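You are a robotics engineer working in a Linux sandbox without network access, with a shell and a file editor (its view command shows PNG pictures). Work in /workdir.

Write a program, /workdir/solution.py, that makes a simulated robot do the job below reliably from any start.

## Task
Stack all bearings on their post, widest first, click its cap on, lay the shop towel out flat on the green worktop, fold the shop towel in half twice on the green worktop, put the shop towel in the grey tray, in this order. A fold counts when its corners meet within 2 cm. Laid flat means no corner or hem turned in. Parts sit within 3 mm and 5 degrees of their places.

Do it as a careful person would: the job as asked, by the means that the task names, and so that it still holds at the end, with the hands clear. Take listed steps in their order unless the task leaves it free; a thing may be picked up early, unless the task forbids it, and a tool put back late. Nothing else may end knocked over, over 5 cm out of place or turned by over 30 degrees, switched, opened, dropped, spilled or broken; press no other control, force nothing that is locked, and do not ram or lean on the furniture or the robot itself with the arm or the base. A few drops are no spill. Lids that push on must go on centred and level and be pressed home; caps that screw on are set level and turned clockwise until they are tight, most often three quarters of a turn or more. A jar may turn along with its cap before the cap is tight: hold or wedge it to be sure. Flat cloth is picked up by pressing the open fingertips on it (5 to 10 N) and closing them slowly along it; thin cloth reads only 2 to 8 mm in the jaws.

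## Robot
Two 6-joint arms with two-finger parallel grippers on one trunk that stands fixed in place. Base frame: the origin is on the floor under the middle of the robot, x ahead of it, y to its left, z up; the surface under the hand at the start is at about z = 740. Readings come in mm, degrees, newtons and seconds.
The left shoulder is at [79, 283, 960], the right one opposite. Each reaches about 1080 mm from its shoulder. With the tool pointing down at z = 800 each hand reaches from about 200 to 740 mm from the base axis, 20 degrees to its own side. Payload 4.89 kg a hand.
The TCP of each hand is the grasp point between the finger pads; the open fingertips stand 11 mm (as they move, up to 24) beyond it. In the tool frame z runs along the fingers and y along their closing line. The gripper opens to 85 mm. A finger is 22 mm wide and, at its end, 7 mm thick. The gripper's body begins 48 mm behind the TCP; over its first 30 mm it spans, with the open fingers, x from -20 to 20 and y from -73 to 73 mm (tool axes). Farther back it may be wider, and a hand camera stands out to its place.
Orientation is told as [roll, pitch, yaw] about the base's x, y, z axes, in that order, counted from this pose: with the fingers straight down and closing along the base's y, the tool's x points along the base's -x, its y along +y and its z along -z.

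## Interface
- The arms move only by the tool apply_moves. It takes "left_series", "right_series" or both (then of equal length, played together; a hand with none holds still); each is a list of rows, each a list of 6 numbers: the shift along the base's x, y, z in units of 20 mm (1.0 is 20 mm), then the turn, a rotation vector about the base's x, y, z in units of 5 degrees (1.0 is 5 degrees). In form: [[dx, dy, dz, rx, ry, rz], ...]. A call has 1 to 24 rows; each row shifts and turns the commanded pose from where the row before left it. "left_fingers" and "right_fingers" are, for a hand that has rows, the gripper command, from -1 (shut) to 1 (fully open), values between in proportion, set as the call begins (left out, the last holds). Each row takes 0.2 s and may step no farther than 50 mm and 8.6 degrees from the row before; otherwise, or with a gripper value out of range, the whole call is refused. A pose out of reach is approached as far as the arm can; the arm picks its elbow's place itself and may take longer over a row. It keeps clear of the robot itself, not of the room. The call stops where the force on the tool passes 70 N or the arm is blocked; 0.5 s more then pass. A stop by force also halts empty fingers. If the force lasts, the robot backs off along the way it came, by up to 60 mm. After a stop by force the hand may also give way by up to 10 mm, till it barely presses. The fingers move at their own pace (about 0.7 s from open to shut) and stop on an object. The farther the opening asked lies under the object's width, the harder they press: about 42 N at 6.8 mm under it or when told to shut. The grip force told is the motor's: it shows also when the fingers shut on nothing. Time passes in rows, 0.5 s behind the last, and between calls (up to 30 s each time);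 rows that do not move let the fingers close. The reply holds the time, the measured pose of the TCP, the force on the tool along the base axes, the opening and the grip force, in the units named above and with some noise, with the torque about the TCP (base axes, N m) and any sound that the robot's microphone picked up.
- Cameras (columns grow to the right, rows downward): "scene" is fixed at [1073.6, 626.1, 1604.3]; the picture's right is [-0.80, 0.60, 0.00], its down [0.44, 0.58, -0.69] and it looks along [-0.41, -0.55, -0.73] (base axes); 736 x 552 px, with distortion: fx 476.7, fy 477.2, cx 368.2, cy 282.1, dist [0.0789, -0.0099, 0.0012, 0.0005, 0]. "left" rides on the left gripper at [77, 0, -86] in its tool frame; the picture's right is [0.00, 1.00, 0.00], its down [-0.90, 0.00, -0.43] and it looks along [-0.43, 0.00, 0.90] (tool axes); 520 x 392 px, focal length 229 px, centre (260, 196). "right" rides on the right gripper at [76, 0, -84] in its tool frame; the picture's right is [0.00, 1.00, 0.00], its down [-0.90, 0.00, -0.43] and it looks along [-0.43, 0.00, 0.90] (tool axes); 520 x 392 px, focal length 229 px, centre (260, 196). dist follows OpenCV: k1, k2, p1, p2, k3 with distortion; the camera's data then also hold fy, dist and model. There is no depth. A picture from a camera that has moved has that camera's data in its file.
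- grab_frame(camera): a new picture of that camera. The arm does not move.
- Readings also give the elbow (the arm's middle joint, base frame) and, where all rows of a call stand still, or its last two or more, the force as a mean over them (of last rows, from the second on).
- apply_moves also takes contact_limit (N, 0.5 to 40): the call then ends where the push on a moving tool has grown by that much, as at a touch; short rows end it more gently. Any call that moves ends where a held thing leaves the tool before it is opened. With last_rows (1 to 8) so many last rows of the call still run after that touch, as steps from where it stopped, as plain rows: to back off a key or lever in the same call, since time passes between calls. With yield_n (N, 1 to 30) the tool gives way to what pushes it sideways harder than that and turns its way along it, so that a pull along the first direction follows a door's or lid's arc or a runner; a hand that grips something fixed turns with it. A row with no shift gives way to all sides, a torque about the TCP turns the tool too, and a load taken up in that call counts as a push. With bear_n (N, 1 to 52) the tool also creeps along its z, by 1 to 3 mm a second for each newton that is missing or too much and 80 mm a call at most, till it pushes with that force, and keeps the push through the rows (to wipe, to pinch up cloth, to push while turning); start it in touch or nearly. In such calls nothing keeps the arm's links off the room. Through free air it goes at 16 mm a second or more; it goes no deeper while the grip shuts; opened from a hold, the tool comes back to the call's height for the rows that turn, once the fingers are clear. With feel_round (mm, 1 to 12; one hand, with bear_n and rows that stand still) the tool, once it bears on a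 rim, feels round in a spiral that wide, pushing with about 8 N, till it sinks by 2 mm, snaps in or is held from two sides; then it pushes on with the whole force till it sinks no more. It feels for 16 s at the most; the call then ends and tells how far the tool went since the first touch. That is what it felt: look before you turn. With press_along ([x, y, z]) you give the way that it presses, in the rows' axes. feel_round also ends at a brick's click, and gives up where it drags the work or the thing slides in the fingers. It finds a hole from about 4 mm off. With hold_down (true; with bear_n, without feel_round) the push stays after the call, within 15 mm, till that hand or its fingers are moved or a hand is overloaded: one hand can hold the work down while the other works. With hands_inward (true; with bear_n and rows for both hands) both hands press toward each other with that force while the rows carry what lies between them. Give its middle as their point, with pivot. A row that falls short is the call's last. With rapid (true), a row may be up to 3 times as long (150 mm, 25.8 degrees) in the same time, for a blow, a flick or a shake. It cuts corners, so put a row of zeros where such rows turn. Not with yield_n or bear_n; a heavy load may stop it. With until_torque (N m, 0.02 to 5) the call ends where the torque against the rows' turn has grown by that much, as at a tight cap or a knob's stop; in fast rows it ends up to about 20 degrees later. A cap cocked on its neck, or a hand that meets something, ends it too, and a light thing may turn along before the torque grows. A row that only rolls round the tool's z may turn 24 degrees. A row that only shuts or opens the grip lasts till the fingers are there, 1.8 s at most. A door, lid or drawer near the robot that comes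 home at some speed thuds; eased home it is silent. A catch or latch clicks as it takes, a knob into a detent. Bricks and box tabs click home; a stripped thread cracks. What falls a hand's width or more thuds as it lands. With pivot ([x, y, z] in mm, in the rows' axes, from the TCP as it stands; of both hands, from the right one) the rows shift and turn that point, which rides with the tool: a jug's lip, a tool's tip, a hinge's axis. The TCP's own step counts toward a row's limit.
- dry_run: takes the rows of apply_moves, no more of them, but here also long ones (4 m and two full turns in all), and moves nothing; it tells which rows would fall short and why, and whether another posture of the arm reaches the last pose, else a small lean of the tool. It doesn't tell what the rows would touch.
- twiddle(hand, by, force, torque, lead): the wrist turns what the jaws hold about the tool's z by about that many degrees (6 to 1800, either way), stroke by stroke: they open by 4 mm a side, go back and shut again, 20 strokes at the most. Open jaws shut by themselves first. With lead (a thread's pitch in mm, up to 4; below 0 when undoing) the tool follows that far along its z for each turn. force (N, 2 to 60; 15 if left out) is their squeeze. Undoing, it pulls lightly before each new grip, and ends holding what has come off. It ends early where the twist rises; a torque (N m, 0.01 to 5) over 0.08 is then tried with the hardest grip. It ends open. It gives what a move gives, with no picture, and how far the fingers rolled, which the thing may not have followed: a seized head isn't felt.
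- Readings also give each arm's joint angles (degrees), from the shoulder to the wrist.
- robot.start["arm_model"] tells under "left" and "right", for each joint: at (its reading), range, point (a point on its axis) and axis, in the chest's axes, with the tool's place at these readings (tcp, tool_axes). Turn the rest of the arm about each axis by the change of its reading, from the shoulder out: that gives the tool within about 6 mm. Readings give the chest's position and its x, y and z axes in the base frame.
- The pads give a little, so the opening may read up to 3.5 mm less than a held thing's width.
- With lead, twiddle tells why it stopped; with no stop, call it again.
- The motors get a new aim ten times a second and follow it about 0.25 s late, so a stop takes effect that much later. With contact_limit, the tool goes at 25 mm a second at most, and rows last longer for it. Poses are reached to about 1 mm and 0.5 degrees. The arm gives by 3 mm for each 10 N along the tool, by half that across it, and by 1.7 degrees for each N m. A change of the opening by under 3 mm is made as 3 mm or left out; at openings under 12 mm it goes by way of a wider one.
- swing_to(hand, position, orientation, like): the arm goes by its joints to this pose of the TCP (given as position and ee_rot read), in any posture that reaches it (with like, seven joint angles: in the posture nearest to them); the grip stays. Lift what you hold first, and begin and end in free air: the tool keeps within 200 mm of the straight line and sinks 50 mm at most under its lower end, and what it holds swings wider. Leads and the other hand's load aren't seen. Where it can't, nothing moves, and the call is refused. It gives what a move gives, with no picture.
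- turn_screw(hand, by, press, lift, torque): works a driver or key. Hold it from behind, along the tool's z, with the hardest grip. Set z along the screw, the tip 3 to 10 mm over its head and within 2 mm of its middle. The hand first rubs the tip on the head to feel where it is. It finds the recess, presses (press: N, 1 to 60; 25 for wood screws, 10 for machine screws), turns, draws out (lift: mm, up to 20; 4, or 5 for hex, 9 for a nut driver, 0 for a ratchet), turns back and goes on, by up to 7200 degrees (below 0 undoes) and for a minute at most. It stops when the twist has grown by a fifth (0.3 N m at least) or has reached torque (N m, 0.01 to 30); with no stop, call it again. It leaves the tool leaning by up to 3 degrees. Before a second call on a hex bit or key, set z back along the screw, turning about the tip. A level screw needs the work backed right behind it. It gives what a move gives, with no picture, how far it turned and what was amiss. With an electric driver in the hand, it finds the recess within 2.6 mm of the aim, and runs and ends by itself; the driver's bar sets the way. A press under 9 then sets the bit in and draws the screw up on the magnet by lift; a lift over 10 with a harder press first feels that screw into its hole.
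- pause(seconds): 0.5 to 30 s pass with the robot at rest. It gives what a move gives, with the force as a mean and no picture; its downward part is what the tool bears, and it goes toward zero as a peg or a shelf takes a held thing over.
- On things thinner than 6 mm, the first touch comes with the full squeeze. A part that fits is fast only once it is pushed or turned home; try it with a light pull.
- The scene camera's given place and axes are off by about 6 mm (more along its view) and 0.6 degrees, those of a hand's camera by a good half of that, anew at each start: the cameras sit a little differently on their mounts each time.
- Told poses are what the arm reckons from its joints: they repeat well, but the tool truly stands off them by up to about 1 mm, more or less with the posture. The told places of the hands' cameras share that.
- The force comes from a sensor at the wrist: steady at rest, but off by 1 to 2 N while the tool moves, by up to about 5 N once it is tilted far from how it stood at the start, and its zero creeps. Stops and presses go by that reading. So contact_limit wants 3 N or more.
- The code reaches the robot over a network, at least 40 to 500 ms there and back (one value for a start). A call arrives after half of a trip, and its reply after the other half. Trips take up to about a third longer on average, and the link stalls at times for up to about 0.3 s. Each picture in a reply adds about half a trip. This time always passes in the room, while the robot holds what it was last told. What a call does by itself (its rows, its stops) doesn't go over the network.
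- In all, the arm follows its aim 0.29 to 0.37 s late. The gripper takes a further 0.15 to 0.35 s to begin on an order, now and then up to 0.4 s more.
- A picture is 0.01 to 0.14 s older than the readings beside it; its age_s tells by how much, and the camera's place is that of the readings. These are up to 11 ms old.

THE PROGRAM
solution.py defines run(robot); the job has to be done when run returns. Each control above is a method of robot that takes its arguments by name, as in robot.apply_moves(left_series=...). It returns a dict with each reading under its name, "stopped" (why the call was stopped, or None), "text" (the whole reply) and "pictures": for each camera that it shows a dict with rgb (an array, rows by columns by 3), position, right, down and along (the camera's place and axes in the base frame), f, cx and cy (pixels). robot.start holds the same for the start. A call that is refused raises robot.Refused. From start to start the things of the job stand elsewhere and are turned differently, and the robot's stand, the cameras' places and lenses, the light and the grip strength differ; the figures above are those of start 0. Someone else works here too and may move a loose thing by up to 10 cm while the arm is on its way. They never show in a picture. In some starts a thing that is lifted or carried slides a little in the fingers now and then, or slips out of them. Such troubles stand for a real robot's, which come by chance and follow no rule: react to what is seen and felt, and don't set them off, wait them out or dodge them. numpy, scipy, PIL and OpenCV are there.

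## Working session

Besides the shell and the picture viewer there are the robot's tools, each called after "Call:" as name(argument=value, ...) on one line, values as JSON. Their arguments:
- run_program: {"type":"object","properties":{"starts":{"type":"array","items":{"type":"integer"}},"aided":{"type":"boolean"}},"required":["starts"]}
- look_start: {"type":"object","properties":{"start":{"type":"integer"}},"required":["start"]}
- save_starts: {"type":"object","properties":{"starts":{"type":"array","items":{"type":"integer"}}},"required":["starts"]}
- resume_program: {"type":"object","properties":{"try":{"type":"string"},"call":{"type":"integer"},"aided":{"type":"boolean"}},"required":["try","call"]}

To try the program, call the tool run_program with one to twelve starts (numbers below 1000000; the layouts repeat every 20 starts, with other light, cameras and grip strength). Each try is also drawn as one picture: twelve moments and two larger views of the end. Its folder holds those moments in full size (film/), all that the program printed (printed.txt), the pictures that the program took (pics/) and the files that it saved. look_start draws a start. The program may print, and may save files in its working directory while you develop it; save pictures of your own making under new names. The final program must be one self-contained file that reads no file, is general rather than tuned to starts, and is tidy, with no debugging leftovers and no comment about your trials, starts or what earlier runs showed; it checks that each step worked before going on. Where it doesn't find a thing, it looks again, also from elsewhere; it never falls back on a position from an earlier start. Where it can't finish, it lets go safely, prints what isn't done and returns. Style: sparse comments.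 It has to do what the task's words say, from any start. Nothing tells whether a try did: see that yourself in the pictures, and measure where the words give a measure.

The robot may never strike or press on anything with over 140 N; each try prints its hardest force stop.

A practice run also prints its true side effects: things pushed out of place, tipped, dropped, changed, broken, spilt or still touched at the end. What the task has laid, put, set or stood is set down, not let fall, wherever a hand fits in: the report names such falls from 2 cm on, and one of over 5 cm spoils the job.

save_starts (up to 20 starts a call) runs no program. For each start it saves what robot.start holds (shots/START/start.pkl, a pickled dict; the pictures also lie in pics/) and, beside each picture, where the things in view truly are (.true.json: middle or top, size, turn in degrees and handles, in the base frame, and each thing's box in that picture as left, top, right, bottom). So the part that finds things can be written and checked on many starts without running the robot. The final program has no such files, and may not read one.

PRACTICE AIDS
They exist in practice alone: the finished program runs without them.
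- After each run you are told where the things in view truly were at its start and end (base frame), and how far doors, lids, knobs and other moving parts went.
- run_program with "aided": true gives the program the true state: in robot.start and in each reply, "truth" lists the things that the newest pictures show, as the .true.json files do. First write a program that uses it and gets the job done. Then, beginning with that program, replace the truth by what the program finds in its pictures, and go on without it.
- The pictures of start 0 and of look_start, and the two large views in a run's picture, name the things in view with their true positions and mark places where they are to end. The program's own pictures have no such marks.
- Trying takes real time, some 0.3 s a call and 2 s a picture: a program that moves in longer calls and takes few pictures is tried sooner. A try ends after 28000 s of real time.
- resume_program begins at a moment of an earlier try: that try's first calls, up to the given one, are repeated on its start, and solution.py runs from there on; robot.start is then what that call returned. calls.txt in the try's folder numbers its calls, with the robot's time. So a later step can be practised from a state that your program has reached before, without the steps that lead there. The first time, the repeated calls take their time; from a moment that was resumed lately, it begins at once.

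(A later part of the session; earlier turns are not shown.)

```bash
cd /workdir && cat src/p5_cloth.py src/p7_flat.py src/p9_main.py dev/m55.py dev/dbg.py
```

```text
TOWEL = 400.0
CHECK = 50.0
STRIPE = 5.0


def cloth_mask(plan):
    """The largest patch of red checks, with the pale stripes along its hems."""
    red, yellow, light = chroma(plan.rgb)
    core = morph((red > 0.075) & (yellow < 0.55 * red) & plan.seen, cv2.MORPH_OPEN, 5)
    core = ndimage.binary_fill_holes(largest(morph(core, cv2.MORPH_CLOSE, 17)))
    if not core.any():
        return core
    rim = morph(core, cv2.MORPH_DILATE, 13) & (red > -0.005) & (yellow < np.maximum(0.085, 0.8 * red)) & plan.seen
    rim &= (red > 0.03) | (light > np.median(light[core]))
    return ndimage.binary_fill_holes(largest(morph(core | rim, cv2.MORPH_OPEN, 3)))


class Cloth:
    """The towel's outline in a plan, and the corners that lie free on the worktop."""

    def __init__(self, plan):
        self.plan, self.mask = plan, cloth_mask(plan)
        self.found = self.whole = self.mask.sum() > 0.04 * TOWEL ** 2
        if not self.found:
            return
        self.whole = plan.seen[morph(self.mask, cv2.MORPH_DILATE, 7)].all() and not (
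            self.mask[[0, -1]].any() or self.mask[:, [0, -1]].any())
        self.points = plan.place(np.argwhere(self.mask))
        self.centre = self.points.mean(0)
        self.cover = len(self.points) / TOWEL ** 2
        self.box = rectangle(plan.outline(self.mask))
        self.fill = len(self.points) / self.box.sides.prod()
        self.edge = self.evenly(plan.outline(self.mask))
        self.stripes = self.paleness()
        self.corners = self.free_corners()
        self.frame = [self.box_corner(*signs) for signs in ((-1, -1), (-1, 1), (1, 1), (1, -1))]
        self.sides = [norm(a.tip - b.tip) for a, b in zip(self.frame, self.frame[1:] + self.frame[:1])]

    def paleness(self):
        """A mix of red and green in which towel and worktop are equally dark and the stripes stand out."""
        rgb = cv2.GaussianBlur(self.plan.rgb, (0, 0), 0.8)
        beside = morph(self.mask, cv2.MORPH_DILATE, 25) & ~self.mask & self.plan.seen
        contrast = np.median(rgb[self.mask], 0) - np.median(rgb[beside], 0)
        mix = np.clip(contrast[0] / max(-contrast[1], 1.0), 1.0, 4.0)
        return np.log(rgb[..., 0] + mix * rgb[..., 1] + 20)

    @staticmethod
    def evenly(outline):
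        """The outline smoothed, anticlockwise, one point a millimetre."""
        if cv2.contourArea(outline.astype(np.float32), True) < 0:
            outline = outline[::-1]
        outline = ndimage.gaussian_filter1d(outline, 1.2, axis=0, mode="wrap")
        closed = np.vstack([outline, outline[:1]])
        run = np.r_[0, np.cumsum(np.linalg.norm(np.diff(closed, axis=0), axis=1))]
        at = np.arange(0, run[-1], 1.0)
        return np.stack([np.interp(at, run, closed[:, k]) for k in (0, 1)], 1)

    def around(self, point, radius=35):
        """The way into the cloth from a point of its outline, and the share of cloth about it."""
        near = self.points[np.linalg.norm(self.points - point, axis=1) < radius]
        return unit(near.mean(0) - point), len(near) / (np.pi * radius ** 2)

    def box_corner(self, *signs):
        """Where the two hems near a corner of the box would meet, and how far the cloth falls short of it."""
        inward = -np.array(signs)[:, None] * self.box.axes
        rough = self.box.centre - self.box.sides / 2 @ inward
        local = (self.edge - rough) @ inward.T
        lines = []
        for k in (0, 1):
            hem = self.edge[(local[:, k] > 38) & (local[:, k] < 140) & (local[:, 1 - k] < np.minimum(local[:, k], 50))]
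            if len(hem) < 40:
                return Item(tip=rough, hems=inward, inward=unit(inward.sum(0)), end=rough, blunt=np.inf)
            line = cv2.fitLine(hem.astype(np.float32), cv2.DIST_L1, 0, 0.01, 0.01).ravel().astype(float)
            lines.append((line[2:], line[:2] * np.sign(line[:2] @ inward[k])))
        (a, u), (b, v) = lines
        tip = a + u * np.linalg.lstsq(np.c_[u, -v], b - a, rcond=None)[0][0]
        end = self.edge[np.linalg.norm(self.edge - tip, axis=1).argmin()]
        blunt = norm(end - tip) * (self.plan.values(self.mask * 1.0, tip[None])[0] < 0.5)
        return Item(tip=tip, hems=np.array([u, v]), inward=unit(u + v), end=end, blunt=blunt)

    def free_corners(self):
        edge, n = self.edge, len(self.edge)
        ahead, behind = np.roll(edge, -25, 0) - edge, np.roll(edge, 25, 0) - edge
        angle = (np.degrees(np.arctan2(behind[:, 1], behind[:, 0]) - np.arctan2(ahead[:, 1], ahead[:, 0]))) % 360
        corners = []
        for k in np.flatnonzero((angle == ndimage.minimum_filter1d(angle, 31, mode="wrap")) & (angle < 125)):
            lines, bent = [], 0.0
            for way in (1, -1):
                arm = edge[(k + way * np.arange(6, 38)) % n]
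                along = np.linalg.svd(arm - arm.mean(0))[2][0]
                along = along * np.sign(along @ (arm[-1] - arm[0]))
                lines.append((arm.mean(0), along))
                bent = max(bent, float(np.std((arm - arm.mean(0)) @ perp(along))))
            (a, u), (b, v) = lines
            skew = abs(np.degrees(np.arcsin(np.clip(u @ v, -1, 1))))
            if skew > 28 or bent > 2.5:
                continue
            tip = a + u * np.linalg.solve(np.c_[u, -v], b - a)[0]
            blunt = norm(tip - edge[k])
            match, lined = self.pattern(tip, u, v)
            quality = match - 0.008 * skew - 0.08 * bent - 0.03 * max(0.0, blunt - 3)
            corners.append(Item(tip=tip, hems=(u, v), inward=unit(u + v), kind=sum(lined) % 2, quality=quality))
        return sorted(corners, key=lambda c: -c.quality)

    def pattern(self, tip, u, v):
        """How well the checks fit a true corner here, and which of its hems carry a stripe."""
        s = np.arange(1.5, 64.0)
        patch = tip + s[:, None, None] * u + s[None, :, None] * v
        valid = self.plan.values(self.mask.astype(np.float32), patch) > 0.99
        if valid.mean() < 0.5:
            return 0.0, (0, 0)
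        seen = self.plan.values(self.stripes, patch)
        seen = seen - ndimage.gaussian_filter(seen * valid, 9) / (ndimage.gaussian_filter(valid * 1.0, 9) + 1e-6)
        seen = seen[valid] - seen[valid].mean()
        best = (0.0, (0, 0))
        for lined in itertools.product((0, 1), repeat=2):
            for slack in itertools.product((-2.0, 0.0, 2.0), repeat=2):
                bands = []
                for has, off in zip(lined, slack):
                    middles = (STRIPE / 2 + 0.5, CHECK + 2 + off) if has else (CHECK - 1 + off,)
                    bands.append(sum(np.exp(-0.5 * ((s - m) / 2.6) ** 2) for m in middles))
                model = np.maximum(bands[0][:, None], bands[1][None, :])[valid]
                best = max(best, (float(unit(model - model.mean()) @ unit(seen)), lined))
        return best

    def first_kind(self):
        """The kind of the frame's first corner: 1 if just one of its hems carries a stripe. Kinds alternate all round."""
        fits = [self.pattern(corner.tip, *corner.hems) for corner in self.frame]
        return int(sum(match ** 3 * (-1) ** (sum(lined) + k) for k, (match, lined) in enumerate(fits)) < 0)

    def margin(self):
        """The least width of the checks along the hems; it is small where a hem is turned in."""
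        widths, depths = [], np.arange(22.0, 62)
        for a, b in zip(self.frame, self.frame[1:] + self.frame[:1]):
            along = unit(b.tip - a.tip)
            inward = perp(along) * np.sign(perp(along) @ a.inward)
            rays = a.tip + np.arange(40, norm(b.tip - a.tip) - 40, 3)[:, None, None] * along + np.arange(-30, 50)[:, None] * inward
            hem = rays[np.arange(len(rays)), (self.plan.values(self.mask * 1.0, rays) > 0.5).argmax(1)]
            pale = self.plan.values(self.stripes, hem[:, None] + depths[:, None] * inward)
            widths.append(depths[ndimage.median_filter(pale, (13, 1)).argmax(1)].min())
        return min(widths)


def corner_seen(view, corner, z):
    """A corner of the towel as a near view shows its hems, or None if there is none close to where it is expected."""
    plan = Plan([view], corner.tip - 110, corner.tip + 110, z)
    mask, steps, shift = cloth_mask(plan) * 1.0, np.arange(-40.0, 40), np.zeros(2)
    for k in (0, 1):
        rays = corner.tip + np.arange(28.0, 70, 2)[:, None, None] * corner.hems[1 - k] + steps[:, None] * corner.hems[k]
        inside, seen = plan.values(mask, rays) > 0.5, plan.values(plan.seen * 1.0, rays) > 0.99
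        first = inside.argmax(1)
        clear = (first > 4) & seen[np.arange(len(first)), first - 4]
        shift[k] = np.median(steps[first[clear]]) - 0.5 if clear.sum() > 4 else np.nan
    if np.isnan(shift).all():
        return None
    return Item(**{**vars(corner), "tip": corner.tip + np.nan_to_num(shift) @ corner.hems, "shift": shift})



def on_level(xy, z):
    return np.dstack([xy, np.full(xy.shape[:2], z)])


def tip_offset(view, corner, z):
    """How far along the hems of a corner the outermost tip of cloth lies; the fingers may be close by."""
    steps = np.arange(-36.0, 44, 0.5)
    red, yellow, _ = chroma(view.sample(on_level(corner.tip + steps[:, None, None] * corner.hems[0] + steps[:, None] * corner.hems[1], z)))
    checks = morph(morph((red > 0.075) & (yellow < 0.55 * red), cv2.MORPH_OPEN, 5), cv2.MORPH_DILATE, 25)
    cells = np.argwhere(largest(checks & morph((red > 0.01) & (yellow < np.maximum(0.085, 0.6 * red)), cv2.MORPH_OPEN, 5)))
    return steps[cells[np.argsort(cells.sum(1))[:40]].min(0)] if len(cells) > 400 else None


def stripe_offset(view, corner, z, hem, expected):
    """How far along one hem of a corner the stripes of the uppermost layer put that layer's end, or None."""
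    offsets, across, fits = np.arange(-24.0, 25) + round(expected), np.arange(24.0, 96, 2), []
    along = np.arange(offsets[0] + CHECK - 12, offsets[-1] + 2 * CHECK + 12)
    for skew in np.linspace(-0.2, 0.2, 11):
        points = corner.tip + (along[:, None] + skew * (across - 40))[..., None] * corner.hems[hem] + across[:, None] * corner.hems[1 - hem]
        green = view.sample(on_level(points, z), view.tones())[..., 1]
        ridge = np.clip(green - np.maximum(np.roll(green, 6, 0), np.roll(green, -6, 0)), -0.05, 0.25)
        fits.append(np.nansum(ridge, 1) / np.maximum(np.isfinite(ridge).sum(1), 12))
    fit = ndimage.gaussian_filter1d(np.array(fits), 1.0, axis=1).max(0)
    first, second = (np.interp(offsets + k * CHECK, along, f) for k, f in ((1, fit), (2, ndimage.maximum_filter1d(fit, 9))))
    best = (first + second + 0.3 * np.interp(offsets + 2 * CHECK - 2, along, fit)).argmax()
    return offsets[best] if first[best] + second[best] > 0.14 else None


def is_open(cloth):
    return cloth.cover > 0.9 and min(cloth.sides) > 0.92 * TOWEL and max(cloth.sides) < 1.05 * TOWEL


def is_flat(cloth, slack=0.0):
    """Whether no corner or hem is turned in; the slack, up to 1, allows for lasting creases."""
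    return (is_open(cloth) and cloth.cover > 0.95 - 0.01 * slack and min(cloth.sides) > TOWEL - 18 - 10 * slack
            and all(corner.blunt < 11.5 + 1.5 * slack for corner in cloth.frame) and cloth.margin() > 40.5 - 3 * slack)


class Spreader(ClothHands):
    """Lays the towel out flat: takes it by two points, stretches it in the air and draws it out, till it is."""

    def __init__(self, rig, bench):
        super().__init__(rig, bench)
        self.chance = np.random.default_rng(1)
        self.placed, self.released = [], []
        self.spreads = 0

    def holds(self, cloth):
        """Places to take the towel by: its corners, as far as they are known, and points of its outline."""
        corners = [hold_at(c.tip, c.inward, kind=c.kind, worth=min(c.quality, 0.7) / 0.7)
                   for c in cloth.corners if c.quality > 0.36]
        if is_open(cloth):
            sure = [any(norm(hold.point - c.tip) < 20 for hold in corners) for c in cloth.frame]
            return [hold_at(c.end, c.inward, kind=k % 2, worth=max(0.0, 0.7 - c.blunt / 35) + 0.3 * sure[k])
                    for k, c in enumerate(cloth.frame)], []
        for place, kind in self.placed:
            near = cloth.edge[np.linalg.norm(cloth.edge - place, axis=1) < 45]
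            if len(near) and all(norm(c.point - place) > 60 for c in corners):
                point = min(near[::3], key=lambda p: cloth.around(p)[1])
                corners.append(hold_at(point, cloth.around(point)[0], 22, 50, kind=kind, worth=0.6))
        others = []
        for point in cloth.edge[::20]:
            inward, share = cloth.around(point)
            if share < 0.53 and all(norm(c.point - point) > 70 for c in corners):
                others.append(hold_at(point, inward, 22, 54, worth=0.5 - share))
        return corners, others

    def pairs(self, cloth):
        """Holds for the left and the right hand, and whether they turn the towel over; the most promising first."""
        corners, others = self.holds(cloth)
        rated, luck = [], 0.5 if is_open(cloth) else self.chance.normal(0, min(0.05 + 0.12 * self.spreads, 0.9))
        for a, b in itertools.combinations(corners + others, 2):
            chord, hem = b.xy - a.xy, a.kind is not None and b.kind is not None
            if norm(chord) < 150 or hem and (a.kind == b.kind or norm(chord) > TOWEL + 10):
                continue
            rating = a.worth + b.worth + min(norm(chord), 330) / 400
            rating -= 1.2 * (sum(any(norm(hold.xy - place) < 60 for place in self.released) for hold in (a, b)) == 2)
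            if a.kind is not None:
                rating += 2.0 if hem else 0.8 * min(abs(unit(chord) @ perp(unit(cloth.centre - a.xy))), 0.55) / 0.55
            for left, right in ((a, b), (b, a)):
                across = unit(left.xy - right.xy)
                flips = (cloth.centre - left.xy) @ perp(across) < 0
                if across[1] > -0.35:
                    bonus = 0.25 * across[1] + flips * (0.7 * hem + luck) + self.chance.normal(0, 0.05)
                    rated.append((rating + bonus, {"left": left, "right": right}, flips))
        return [entry[1:] for entry in sorted(rated, key=lambda r: -r[0])]

    @staticmethod
    def turns(holds, flips):
        """How far each wrist turns between taking the towel and laying it out."""
        chord = holds["left"].xy - holds["right"].xy
        slants = {hand: wrap(heading(hold.inward) - heading(chord) + 90) for hand, hold in holds.items()}
        return {hand: wrap(90 - heading(chord)) - 2 * angle * (flips and abs(angle) < 70) for hand, angle in slants.items()}

    def abreast(self, centre, z, span, angle, yaws):
        """Poses of the hands at the ends of a chord that points from the right hand to the left."""
        poses = {}
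        for hand, yaw in yaws.items():
            xy = centre + SIDE[hand] * span / 2 * direction(angle)
            middle = self.rig.neutral_yaw(hand, xy)
            poses[hand] = pose(xy, z, np.clip(yaw, middle - 168, middle + 168))
        return poses

    def lifting(self, poses, turns):
        """The way from a pinch up to where the towel hangs free, across the place for it."""
        chord = (poses["left"] - poses["right"])[:2]
        start, angle, span = (poses["left"] + poses["right"])[:2] / 2, heading(chord), norm(chord)
        aloft, slack = self.spot - (150, 0), max(min(span, 300), 0.8 * span)
        path = [self.abreast(start + t * (aloft - start), TOUCH + 14 + min(1.0, 0.25 + t) * (TOWEL + 6),
                             span + t * (slack - span), angle + t * wrap(90 - angle),
                             {hand: poses[hand][5] + t * turns[hand] for hand in HANDS}) for t in np.r_[0, eased(10)]]
        return {hand: [p[hand] for p in path] for hand in HANDS}

    def laying(self, span, yaws):
        """The way that draws the hanging towel out, away from the robot; it is shallow where the hem lands."""
        end = self.spot + (TOWEL / 2 - 24, 0)
        path = [self.abreast(end - ((1 - t) * (TOWEL + 60), 0),
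                             TOUCH + np.interp(t, (0, 0.03, 0.27, 0.98), (TOWEL + 20, TOWEL + 2, TOWEL - 52, 14)),
                             min(span, np.interp(t, (0.45, 0.8), (span, TOWEL + 10))), 90, yaws) for t in np.r_[0, eased(22)]]
        return {hand: [p[hand] for p in path] for hand in yaws}

    def choose(self, cloth):
        """Holds, poses and wrist turns for spreading; one hand alone if the towel is folded or too far for the other."""
        folded = cloth.cover < 0.62 and cloth.fill > 0.87 and self.chance.random() < 0.8
        for holds, flips in [] if folded else self.pairs(cloth)[:16]:
            turns = self.turns(holds, flips)

            def sequel(poses):
                up = self.lifting(poses, turns)
                down = self.laying(350, {hand: poses[hand][5] + turns[hand] for hand in HANDS})
                return {hand: [up[hand][5], up[hand][-1], down[hand][0], down[hand][-1]] for hand in HANDS}

            poses = self.arrange(holds, turns, sequel)
            if poses:
                dbg("spread", [(h.xy.round(), h.kind, round(float(h.worth), 2)) for h in holds.values()], np.round(list(turns.values())), flips)
                return holds, poses, turns
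        top_layer = [hold_at(c.end, c.inward, 75, 64, 3) for c in cloth.frame]
        by_outline = sorted(itertools.chain(*self.holds(cloth)), key=lambda hold: -hold.worth)[:8]
        for hold, hand in itertools.product(top_layer + by_outline if folded else by_outline + top_layer, HANDS[::-1]):
            poses = self.arrange({hand: hold})
            if poses:
                dbg("spread alone", hand, hold.xy.round(), folded)
                return {hand: hold}, poses, {hand: -poses[hand][5]}
        raise Unfinished("the towel is out of reach")

    def spread(self, cloth):
        rig = self.rig
        holds, poses, turns = self.choose(cloth)
        self.placed, self.released = [], []
        self.spreads += 1
        if not self.hover(poses, {hand: hold.width for hand, hold in holds.items()}):
            return
        self.pinch(holds, poses, 3)
        if any(map(self.has_cloth, holds)):
            if len(holds) == 2:
                rig.follow(self.lifting(poses, turns))
            else:
                self.glide({hand: shifted(p, dz=TOWEL + 20) for hand, p in poses.items()}, 10)
        if len(holds) == 2 and all(map(self.has_cloth, holds)):
            self.stretch(1.4 * TOWEL - norm((rig.pose("left") - rig.pose("right"))[:2]), 6)
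        holding = [hand for hand in holds if self.has_cloth(hand)]
        span = norm((rig.pose("left") - rig.pose("right"))[:2]) - 8 if len(holding) == 2 else 0.0
        dbg("   taut", span, holding)
        if len(holding) == 1:
            self.go({hand: PARK[hand] for hand in HANDS if hand not in holding}, None)
        if holding:
            path = self.laying(span, {hand: poses[hand][5] + turns[hand] for hand in holding})
            self.glide({hand: way[0] for hand, way in path.items()}, 7)
            rig.follow({hand: way[:1] * 2 + way for hand, way in path.items()})
            self.released = [rig.pose(hand)[:2] for hand in holding]
            known = [hand for hand in holding if holds[hand].kind is not None and self.has_cloth(hand)]
            self.placed = [(rig.pose(hand)[:2] + (12, 12 * SIDE[hand]), holds[hand].kind) for hand in known if len(known) == 1]
        self.let_go(holds)

    def in_place(self, cloth):
        room = self.bench.clearance(self.spot + 1.96 * (cloth.edge - cloth.box.centre) / 2).min()
        return (self.bench.clearance(cloth.edge).min() > min(room - 6, 0) and abs(heading(cloth.box.axes[0])) < 6
                and abs(cloth.box.centre[0] - self.spot[0]) < 25 and abs(cloth.box.centre[1] - self.spot[1]) < 30)

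    def is_rough(self, cloth, corner):
        just_held = any(norm(corner.tip - place) < 90 for place in self.released)
        return just_held or corner.blunt > 9 or cloth.pattern(corner.tip, *corner.hems)[0] < 0.75

    def flatten(self, tries):
        """Gives the towel as it lies flat, with the corners by which it was drawn out on its far side."""
        for _ in range(tries):
            cloth, slack = self.survey(), np.clip(self.spreads / 4 - 1, 0, 1)
            if self.released and is_open(cloth) and max(corner.blunt for corner in cloth.frame) < 50:
                if not self.in_place(cloth):
                    self.slide(cloth, self.spot, -heading(cloth.box.axes[0]), 1)
                    cloth = self.survey()
                if is_open(cloth):
                    self.go(PARK)
                    for pair in cloth.frame[2:], cloth.frame[:2]:
                        self.iron([corner for corner in pair if self.is_rough(cloth, corner) and corner.blunt < 60], 1)
                    cloth = self.survey()
                dbg("   flat?", is_flat(cloth, slack), self.in_place(cloth), is_open(cloth) and cloth.margin())
                if is_flat(cloth, slack) and self.in_place(cloth):
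                    return cloth
            self.spread(cloth)
        raise Unfinished("the towel does not lie flat")


def stack_and_cap(rig):
    job = StackJob(rig, find_bench(rig))
    for part in BEARINGS:
        job.stack(part)
    job.cap()
    job.rise()


def put_towel_away(rig):
    """Lays the towel out, folds it twice and stows it; begins anew if a step does not come out right."""
    bench = find_bench(rig)
    spreader, folder = Spreader(rig, bench), Folder(rig, bench)
    for _ in range(6):
        half = folder.halve(spreader.flatten(14), 1)
        quarter = half and folder.halve(half[0], 2)
        if quarter and folder.stow(*quarter):
            return
        spreader.spread(spreader.survey())
    raise Unfinished("the towel is not folded in the tray")


def run(robot):
    rig = Rig(robot)
    try:
        stack_and_cap(rig)
        put_towel_away(rig)
    except (Unfinished, robot.Refused) as reason:
        print("Not done:", reason)
def run(robot):
    import traceback
    dbg(time.time()); dbg_truth(robot.start)
    rig = Rig(robot)
    try:
        bench = find_bench(rig)
        spreader, folder = Spreader(rig, bench), Folder(rig, bench)
        cloth = spreader.flatten(7); dbg('FLAT', rig.state['clock'], time.time())
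        r = folder.fold_twice(cloth); dbg('QUARTER', bool(r), rig.state['clock'])
        r = r and folder.stow(r); dbg('STOWED', r)
    except Exception as e:
        dbg('UNFINISHED', traceback.format_exc())
    dbg('END', rig.state['clock'], time.time())
import builtins, pickle, time
import numpy as _np
_np.set_printoptions(precision=1, suppress=True, linewidth=220)
TRUTH = {}
def dbg(*a):
    with open("log.txt", "a") as f: builtins.print(*[round(float(x), 2) if isinstance(x, (float, _np.floating)) else x for x in a], file=f)
def dbg_if(c, *a):
    if c: dbg(*a)
def dbg_truth(r):
    t = r.get('truth') or []
    if isinstance(t, dict): t = t['things']
    for x in t: TRUTH[x['name']] = x
def dbg_towel(tag=''):
    t = TRUTH.get('shop towel')
    if t: dbg('   TRUE', tag, [[int(v) for v in c] for c in t['own_corners']], t['lies_open'], t['top_z'])
def dbg_move(rig, rows, fingers, options):
    s = rig.state
    dbg('      mv', s['clock'], len(next(iter(rows.values()))), {k[0]: round(float(v)) for k, v in (fingers or {}).items()} or '', {k: v for k, v in options.items() if k != 'rapid'} or '',
        *[f"|{h[0]} {rig.pose(h)} F{rig.force(h)} o{s[h+'_opening']}/{s[h+'_finger_force']:.0f}" for h in rows], (s['stopped'] or '')[:110], *[f'{k}={v}' for k, v in s.items() if 'sound' in k or 'heard' in k])
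_COUNT = {}
def dbg_save(tag, obj):
    _COUNT[tag] = _COUNT.get(tag, -1) + 1
    with open(f'{tag}_{_COUNT[tag]:02d}.pkl', 'wb') as f: pickle.dump((obj, dict(TRUTH)), f)
def dbg_views(tag, views, **extra):
    dbg_save(tag, dict(views=[(v.picture, v.tool, v.opening) for v in views], **extra))
def dbg_image(tag, rgb):
    import cv2
    _COUNT['i' + tag] = _COUNT.get('i' + tag, -1) + 1
    cv2.imwrite(f"{tag}_{_COUNT['i'+tag]:02d}.jpg", _np.clip(rgb, 0, 255).astype('uint8')[..., ::-1])
def draw_cloth(c, marks=(), truth=None):
    import cv2
    v = _np.clip(c.plan.rgb, 0, 255).astype('uint8').copy()
    P = lambda p: tuple(int(round(x)) for x in c.plan.cell(p[:2])[::-1])
    if c.found:
        cv2.polylines(v, [_np.array([P(p) for p in c.edge])], True, (255, 255, 255), 1)
        for k in c.corners:
            cv2.putText(v, f'{k.quality:.2f}/{k.kind}', P(k.tip + (-6, -30)), 0, 0.7, (255, 255, 0) if k.quality > 0.45 else (0, 0, 0), 2)
        cv2.putText(v, f'{c.cover:.2f} {c.box.sides[0]:.0f}x{c.box.sides[1]:.0f}', (5, v.shape[0] - 10), 0, 0.8, (255, 255, 0), 2)
    t = truth or TRUTH.get('shop towel')
    if t:
        for i, p in enumerate(t['own_corners']): cv2.circle(v, P(p), 7, (0, 255, 255) if i % 2 else (255, 0, 255), 2)
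    for p in marks: cv2.circle(v, P(p), 6, (0, 0, 255), -1)
    return v
def dbg_cloth(c, marks=()):
    dbg_image('cloth', draw_cloth(c, marks))
def dbg_peek(rig, tag):
    if 'truth' in rig.robot.start:
        dbg_truth(rig.robot.grab_frame(camera='scene')); dbg_towel(tag)
def dbg_corners(rig, tag):
    if 'truth' in rig.robot.start:
        for cam in ('right', 'left', 'scene'):
            r = rig.robot.grab_frame(camera=cam); dbg_truth(r)
            t = r.get('truth') or []
            if any(x['name'] == 'shop towel' for x in (t['things'] if isinstance(t, dict) else t)): break
        dbg_towel(tag)
        return _np.array(TRUTH['shop towel']['own_corners'])[:, :2]
def dbg_gaps(tag):
    t = TRUTH.get('shop towel')
    if t:
        C = _np.array(t["own_corners"])
        dbg('GAPS', tag, _np.sort([_np.linalg.norm(C[i] - C[j]) for i in range(4) for j in range(i)]).round(), t['lies_open'])
def dbg_fit(tag, f, *a):
    t = TRUTH.get(f.part.name if f.part.name != 'cap' else 'keeper cap')
    c = (f.top + f.foot) / 2
    dbg('   FIT', tag, f.part.name[:5], 'n%02d' % _COUNT.get('look', -1), c, 'tilt', round(slant(f.normal)), 'score', getattr(f, 'score', 0.0), *(('err', c - t['centre'], 'ttilt', t.get('tilt')) if t else ()), *a)
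```

```bash
cd /workdir && cat src/p2_view.py && sed -n 1,150p src/p3_parts.py
```

```text
# Edges of a finger pad in the tool frame: their ends, and the side that looks brighter.
PAD_EDGES = (((11.2, 43.95, -23), (11.2, 43.95, 8), (0, 1, 0)),
             ((11.2, 49.17, -23), (11.2, 49.17, -3), (0, -1, 0)),
             ((11.2, 45.2, -26.45), (11.2, 48.0, -26.45), (0, 0, 1)),
             ((-7, 42.5, 10.72), (7, 42.5, 10.72), (0, 0, 1)),
             ((-10.48, 42.5, -20), (-10.48, 42.5, 6), (-1, 0, 0)))
# Half of the gripper's outline in its camera's picture, from the middle column: shut and open.
GRIPPER = np.array([[(0, 350), (0, 350), (0, 208), (-32, 208), (-82, 270), (-262, 378), (-262, 400)],
                    [(0, 350), (-68, 350), (-66, 215), (-108, 215), (-160, 276), (-262, 294), (-262, 400)]])
WORKTOP_GREEN = (0.79, 1.0, 0.8)


def slope(image, pixels, normals):
    """How much an image rises over one pixel along the normals."""
    ends = [pixels + way * normals for way in (0.5, -0.5)]
    high, low = (ndimage.map_coordinates(image, [p[..., 1], p[..., 0]], order=3, mode="nearest", prefilter=False)
                 for p in ends)
    return high - low


class View:
    """A picture from a hand camera, with the geometry to go between pixels and the base frame."""

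    def __init__(self, picture, tool, opening):
        self.picture, self.tool, self.opening = picture, tool, opening
        self.rgb = np.asarray(picture["rgb"])
        self.cache = None
        self.free = np.pad(np.full(np.subtract(self.rgb.shape[:2], 2), 255, np.uint8), 1)
        half = (GRIPPER[0] + min(1.0, opening / 84) * (GRIPPER[1] - GRIPPER[0])).astype(int)
        cv2.fillPoly(self.free, [np.vstack([half, half[::-1] * (-1, 1)]) + (260, 0)], 0)
        self.focal = np.array([picture["f"], picture.get("fy", picture["f"])], float)
        self.centre = np.array([picture["cx"], picture["cy"]], float) - 0.5
        self.origin = np.array(picture["position"], float)
        self.frame = np.array([picture["right"], picture["down"], picture["along"]], float)

    def remounted(self, mount):
        """The same picture for a camera shifted (mm) and turned (degrees) in its own axes."""
        view = View(self.picture, self.tool, self.opening)
        view.origin = view.origin + mount[:3] @ view.frame
        view.frame = Rotation.from_rotvec(mount[3:], degrees=True).as_matrix().T @ view.frame
        return view

    def mount_error(self):
        """How the camera sits on its mount, from the edges of the fully open finger pads in the picture."""
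        points, along, brighter = [], [], []
        for mirror in (np.array([1, 1, 1]), np.array([1, -1, 1])):
            for a, b, normal in PAD_EDGES:
                for point in np.linspace(a, b, 7):
                    points.append(self.tool[:3] + axes(self.tool) @ (point * mirror))
                    along.append(axes(self.tool) @ (unit(np.subtract(b, a)) * mirror))
                    brighter.append(axes(self.tool) @ (normal * mirror))
        points = np.array(points)
        pixels = self.project(points)
        normals = np.array([unit(perp(t)) for t in self.project(points + along) - pixels])
        normals *= np.sign(((self.project(points + brighter) - pixels) * normals).sum(1))[:, None]
        grey = cv2.GaussianBlur(self.rgb.astype(np.float32).mean(-1), (0, 0), 0.7)
        shifts = np.array(list(itertools.product(range(-20, 21), repeat=2)))
        for finger in np.split(np.arange(len(points)), 2):
            fits = np.clip(slope(grey, pixels[finger] + shifts[:, None], normals[finger]), -8, 8).sum(1)
            pixels[finger] += shifts[fits.argmax()]
        mount = np.zeros(6)
        for reach in (2.5, 1.5, 1.5):
            steps = np.arange(-reach, reach + 0.01, 0.05)
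            profile = slope(grey, pixels[:, None] + steps[:, None] * normals[:, None], normals[:, None])
            peak = profile.argmax(1)
            clear = (peak > 0) & (peak < len(steps) - 1) & (profile.max(1) > 2.5)
            seen = pixels + steps[peak][:, None] * normals

            def misfit(m):
                off = ((self.remounted(m).project(points) - seen) * normals).sum(1)
                return np.r_[off[clear] / 0.4, m / (2.5, 2.5, 4.5, 0.22, 0.22, 0.22)]

            mount = least_squares(misfit, mount, loss="soft_l1").x
            pixels = self.remounted(mount).project(points)
        return mount * (clear.mean() > 0.75)

    def balance(self):
        """Gains of red, green and blue that give the worktop its usual colour."""
        green = greens(self.rgb) & (self.free > 0)
        if green.mean() < 0.03:
            return np.ones(3)
        gain = np.array(WORKTOP_GREEN) / np.median(self.rgb[green], 0)
        return gain / gain.mean()

    def project(self, points):
        local = (np.asarray(points, float) - self.origin) @ self.frame.T
        return self.centre + self.focal * local[..., :2] / np.maximum(local[..., 2:], 1e-3)

    def on_plane(self, pixels, z):
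        flat = (np.asarray(pixels, float) - self.centre) / self.focal
        rays = np.concatenate([flat, np.ones_like(flat[..., :1])], -1) @ self.frame
        return self.origin + rays * ((z - self.origin[2]) / np.minimum(rays[..., 2:], -1e-3))

    def hide(self, point, radius):
        """Leaves a held thing out of the picture."""
        size = radius * self.focal[0] / norm(point - self.origin)
        cv2.circle(self.free, [int(v) for v in self.project(point)], int(size), 0, -1)
        self.cache = None

    def tones(self):
        """Smoothed logarithms of the colours; not a number where the gripper is in the way."""
        if self.cache is None:
            self.cache = np.log(cv2.GaussianBlur(self.rgb.astype(np.float32), (0, 0), 0.6) + 30)
            self.cache[self.free == 0] = np.nan
        return self.cache

    def sample(self, points, image=None, mode=cv2.INTER_LINEAR):
        pixels = np.clip(self.project(points), -9, 2000).astype(np.float32)
        return cv2.remap(self.rgb if image is None else image, pixels[..., 0], pixels[..., 1], mode, None, cv2.BORDER_REPLICATE)


class Plan:
    """A top view of a level plane, put together from views; rows run along x, columns along y."""

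    def __init__(self, views, low, high, z, scale=1.0):
        self.low, self.scale = np.array(low, float), scale
        grid = np.meshgrid(*(np.arange(a, b, scale) for a, b in zip(low, high)), indexing="ij")
        points = np.stack([*grid, np.full(grid[0].shape, float(z))], -1).astype(np.float32)
        total = np.zeros(points.shape, np.float32)
        weight = np.zeros(points.shape[:2], np.float32)
        for view in views:
            fade = np.clip(cv2.distanceTransform(view.free, cv2.DIST_L2, 3) / 12, 0, 1)
            near = (300 / np.linalg.norm(points - view.origin, axis=-1)) ** 24
            share = (view.sample(points, fade) ** 3 * near).astype(np.float32)
            total += share[..., None] * view.sample(points, mode=cv2.INTER_CUBIC)
            weight += share
        self.seen = weight > 1e-20
        self.rgb = total / np.maximum(weight, 1e-20)[..., None]

    def place(self, cells):
        return self.low + np.asarray(cells, float) * self.scale

    def cell(self, xy):
        return (np.asarray(xy, float) - self.low) / self.scale

    def values(self, image, xy):
        cells = self.cell(xy)
        return ndimage.map_coordinates(image, [cells[..., 0], cells[..., 1]], order=1, output=float)

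    def outline(self, mask):
        contours = cv2.findContours(mask.astype(np.uint8), cv2.RETR_EXTERNAL, cv2.CHAIN_APPROX_NONE)[0]
        return self.place(max(contours, key=cv2.contourArea)[:, 0, ::-1])


def chroma(rgb, blur=1.0):
    """Red against green, green against blue (both as shares of the brightness), and the brightness."""
    f = cv2.GaussianBlur(np.asarray(rgb, np.float32), (0, 0), blur)
    light = f.sum(-1) + 15
    return (f[..., 0] - f[..., 1]) / light, (f[..., 1] - f[..., 2]) / light, light / 3


def greens(rgb):
    red, yellow, _ = chroma(rgb)
    return (yellow - red > 0.07) & (red < -0.015) & (yellow > 0.01)


def morph(mask, operation, size):
    disc = cv2.getStructuringElement(cv2.MORPH_ELLIPSE, (int(size) | 1, int(size) | 1))
    return cv2.morphologyEx(mask.astype(np.uint8), operation, disc) > 0


def largest(mask):
    labels, count = ndimage.label(mask)
    if count == 0:
        return mask
    return labels == 1 + np.argmax(np.bincount(labels.ravel())[1:])


def rectangle(points):
    """The smallest rectangle round the points: middle, unit axes (the first nearest to x), sides."""
    centre, sides, angle = cv2.minAreaRect(np.asarray(points, np.float32))
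    first = direction(wrap(angle, 90))
    if abs(first @ direction(angle)) < 0.7:
        sides = sides[::-1]
    return Item(centre=np.array(centre), axes=np.array([first, perp(first)]), sides=np.array(sides))


def edge_strength(view, points, normals, reach=0.0):
    """The colour step across runs of four points of each guessed outline; not a number where hidden."""
    half = max(reach, 0.8 * norm(points[0].mean(0) - view.origin) / view.focal[0])
    step = view.sample(points + half * normals, view.tones()) - view.sample(points - half * normals, view.tones())
    return np.sqrt(np.linalg.norm(step.reshape(len(points), -1, 4, 3).mean(2), axis=-1))


def support(strengths):
    """The mean strength along each guess, lower where little of it is seen."""
    strengths = np.hstack(strengths)
    return np.nansum(strengths, 1) / np.maximum(np.isfinite(strengths).sum(1), 24)


def climb(score, start, spread, rounds=12, count=150):
    """A random search that closes in on the best guess; gives it and its score."""
    chance = np.random.default_rng(0)
    middle, cloud = np.array(start, float), np.diag(np.square(spread)) + 1e-9
    best = middle
    for _ in range(rounds):
        guesses = np.vstack([best, middle, chance.multivariate_normal(middle, cloud, count, check_valid="ignore")])
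        values = score(guesses)
        good = guesses[np.argsort(-values)[:count // 12]]
        cloud = 0.25 * cloud + 0.75 * (good - middle).T @ (good - middle) / len(good)
        middle, best = good.mean(0), good[0]
    return best, float(values.max())


# Each seal's look is given in logarithms: red over green, green over blue, brightness.
BEARINGS = [Item(name=name + "-sealed bearing", width=width, bore=bore, height=height, seal=seal)
            for name, width, bore, height, seal in (
                ("white", 55, 30, 13, (0.01, 0.02, 5.6)), ("black", 52, 25, 15, (0.04, 0.05, 4.6)),
                ("blue", 47, 20, 14, (-0.18, -0.3, 5.0)), ("red", 40, 17, 12, (0.58, 0.08, 4.95)),
                ("green", 35, 15, 11, (-0.22, 0.2, 4.8)), ("orange", 32, 12, 10, (0.33, 0.36, 5.25)),
                ("brown", 26, 10, 8, (0.15, 0.1, 4.95)))]
CAP = Item(name="cap", width=24, height=18)
POST = Item(width=80, foot=14, tip=96, outline=((40, 0), (28, 42), (20, 65), (16, 102)))
BOARD = Item(sides=np.array([320.0, 210.0]), height=9)
TRAY = Item(sides=np.array([271.0, 271.0]), height=34, floor=4)
DECK = TOP + BOARD.height
RIM = TOP + TRAY.height


def spokes(normals, count=32):
    """Unit vectors all round each normal."""
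    u = np.cross(np.where(abs(normals[:, 1:2]) < 0.9, (0, 1, 0), (1, 0, 0)), normals)
    u /= np.linalg.norm(u, axis=1, keepdims=True)
    angles = np.linspace(0, 2 * np.pi, count, endpoint=False)[:, None]
    return u[:, None] * np.cos(angles) + np.cross(normals, u)[:, None] * np.sin(angles)


def leaning(slopes):
    normals = np.c_[slopes, np.ones(len(slopes))]
    return normals / np.linalg.norm(normals, axis=1, keepdims=True)


def face_support(views, part, guesses):
    """How well a bearing's four circles and its seal show, for guesses of the middle and slope of its face."""
    radii = (part.bore + (part.width - part.bore) * np.array([0, 0.28, 0.715, 1])) / 2 + (0.7, 0, 0, -0.5)
    round_about = spokes(leaning(guesses[:, 3:]))
    out = np.tile(round_about, (1, 4, 1))
    points = guesses[:, None, :3] + np.repeat(radii, 32)[:, None] * out
    seal = guesses[:, None, :3] + radii[1:3].mean() * round_about
    tones = np.hstack([view.sample(seal, view.tones()) for view in views])
    looks = np.dstack([-np.diff(tones), tones.mean(-1)])
    likeness = np.clip(0.5 - np.linalg.norm((looks - part.seal) * (1, 1, 0.3), axis=-1), 0, 0.42)
    return support([edge_strength(view, points, out) for view in views]) + 0.8 * support([likeness])


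def fit_face(views, part, top, spread, normal=UP, rounds=12):
    """The middle and the normal of a bearing's upper face near a guess, and how clearly it shows."""
    shift, rise, tilt = spread
    start, spread = np.r_[top, normal[:2] / normal[2]], np.array([shift, shift, rise, tilt, tilt])
    best, score = climb(lambda guesses: face_support(views, part, guesses)
                        - 0.002 * np.square((guesses - start) / spread).sum(1), start, spread, rounds)
    normal = leaning(best[None, 3:])[0]
    return Item(part=part, top=best[:3], foot=best[:3] - part.height * normal, normal=normal, score=score)


def round_spots(views, low, high, count):
    """Places that circular edges run round, the clearest first."""
    offsets = np.arange(-27, 28)[:, None] + 1j * np.arange(-27, 28)
    kernel = np.exp(-2j * np.angle(offsets)) * ((abs(offsets) > 3) & (abs(offsets) < 27)) / (abs(offsets) + 3)
    heat = 0
    for view in views:
        plan = Plan([view], low, high, DECK + 11)
        tones = np.log(cv2.GaussianBlur(plan.rgb, (0, 0), 0.7) + 30)
        edges = ((np.gradient(tones, axis=0) + 1j * np.gradient(tones, axis=1)) ** 2).sum(-1)
        edges *= morph(plan.seen, cv2.MORPH_ERODE, 7) / np.sqrt(abs(edges) + 0.002)
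        heat = np.maximum(heat, ndimage.gaussian_filter(fftconvolve(edges, kernel, "same").real, 1.0))
    peaks = np.argwhere((heat == ndimage.maximum_filter(heat, 31)) & (heat > 2.0))
    return plan.place(sorted(peaks, key=lambda cell: -heat[tuple(cell)])[:count])


COMPASS = np.array([direction(angle) for angle in range(0, 360, 15)])


def cap_patch(view, near, within):
    """The cap's yellow patch in a view: where it lies, and how far it extends each way in pixels; or None."""
    tones = np.log(cv2.GaussianBlur(view.rgb.astype(np.float32), (0, 0), 0.6) + 15)
    yellow, red = tones[..., 1] - tones[..., 2], tones[..., 0] - tones[..., 1]
    labels, count = ndimage.label(morph((yellow > 0.4) & (red > -0.05) & (red < 0.13 + 0.3 * yellow), cv2.MORPH_OPEN, 3))
    for label in 1 + np.argsort(-np.bincount(labels.ravel(), minlength=count + 1)[1:])[:8]:
        patch = labels == label
        place = view.on_plane(np.argwhere(patch).mean(0)[::-1], near[2])
        area = patch.sum() * (norm(place - view.origin) / view.focal[0]) ** 2
        about = morph(patch, cv2.MORPH_DILATE, 7)
        if norm(place - near) < within and 230 < area < 1100 and view.free[patch].all():
            blue = np.exp(-yellow)
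            level = (np.median(blue[patch]) + np.median(blue[morph(about, cv2.MORPH_DILATE, 5) & ~about])) / 2
            fine = cv2.resize((level - blue) * about - 0.1 * ~about, None, fx=3, fy=3)
            pixels = (np.argwhere(largest(fine > 0))[:, ::-1] - 1) / 3
            return Item(place=place, extents=(pixels @ COMPASS.T).max(0) + 0.1)
    return None


def fit_cap(views, near, within, axes_to_try=(UP,), upright=False):
    """The cap's middle and axis from its outlines, or None; if it is known to be upright, so is its height."""
    seen = [(view, patch) for view in views if (patch := cap_patch(view, near, within))]
    if not seen:
        return None
    rims = np.array([(12, 7.8), (10.8, 9), (12, -7.8), (10.8, -9)])

    def misfit(guess):
        axis = unit(guess[3:])
        points = (guess[:3] + rims[:, :1, None] * spokes(axis[None]) + rims[:, 1:, None] * axis).reshape(-1, 3)
        off = [(view.project(points) @ COMPASS.T).max(0) - patch.extents for view, patch in seen]
        known = np.r_[guess[2] - near[2], 10 * axis[:2]] * ((20, 20, 20) if upright else (0.25, 0, 0))
        return np.r_[np.concatenate(off) / 0.4, norm(guess[3:]) - 1, known]

    fits = [least_squares(misfit, np.r_[seen[0][1].place, unit(axis + (0.05, 0.03, 0.02))], loss="soft_l1", max_nfev=40)
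            for axis in axes_to_try]
    best = min(fits, key=lambda fit: fit.cost)
    return cap_at(best.x[:3], unit(best.x[3:]) * np.copysign(1, best.x[5]), best.cost / len(best.fun))


def cap_at(centre, normal, misfit=0.0):
    half = CAP.height / 2 * normal
    return Item(part=CAP, centre=centre, normal=normal, top=centre + half, foot=centre - half, misfit=misfit)


def held_cap(view, top):
    """The upright cap between the fingers, from the rim of its top near a guess; or None."""
    out = spokes(UP[None], 48)

    def score(guesses):
        rim = np.c_[guesses, np.full(len(guesses), top[2] - 1.2)][:, None] + CAP.width / 2 * out
        step = view.sample(rim - 0.7 * out, view.tones()) - view.sample(rim + 0.7 * out, view.tones())
        return support([np.clip(step[..., 1] - step[..., 2], 0, 0.3)])

    best, clarity = climb(score, top[:2], (2.5, 2.5), 8)
    dbg("   cap held", best - top[:2], clarity)
    return cap_at(np.r_[best, top[2] - CAP.height / 2], UP) if clarity > 0.12 else None


def closed_end_first(views, cap):
    """The cap with its normal pointing out of the closed end, as told by the end that is seen best."""
    view, way = max(itertools.product(views, (1, -1)), key=lambda c: c[1] * unit(c[0].origin - cap.centre) @ cap.normal)
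    end = cap.centre + way * CAP.height / 2 * cap.normal
    light = view.sample(end + np.array([1.5, 3.0, 6.5, 8.0])[:, None, None] * spokes(cap.normal[None]), view.tones())
    light = light[..., :2].mean(-1)
    contrast = np.nanmean(abs(light[:2] - np.nanmedian(light[2:])))
    dbg("   end contrast", contrast, way, way * unit(view.origin - cap.centre) @ cap.normal)
    return cap_at(cap.centre, cap.normal * (-way if contrast > 0.09 else way), cap.misfit)


def fit_post(views, place, spread=1.5):
    """Where the post's blue foot stands near a guess of the middle of its top, and how clearly its rim shows."""
    out = spokes(UP[None], 64)

    def score(guesses):
        rim = np.c_[guesses, np.full(len(guesses), place[2] - 0.5)][:, None] + POST.width / 2 * out
        steps = []
        for view in views:
            points = rim - (POST.foot - 1) * UP * (((view.origin - rim) * out).sum(-1, keepdims=True) > 0)
            half = 1.0 * norm(place - view.origin) / view.focal[0]
            step = view.sample(points + half * out, view.tones()) - view.sample(points - half * out, view.tones())
            steps.append(np.clip(step[..., 0] - step[..., 2], 0, None))
```

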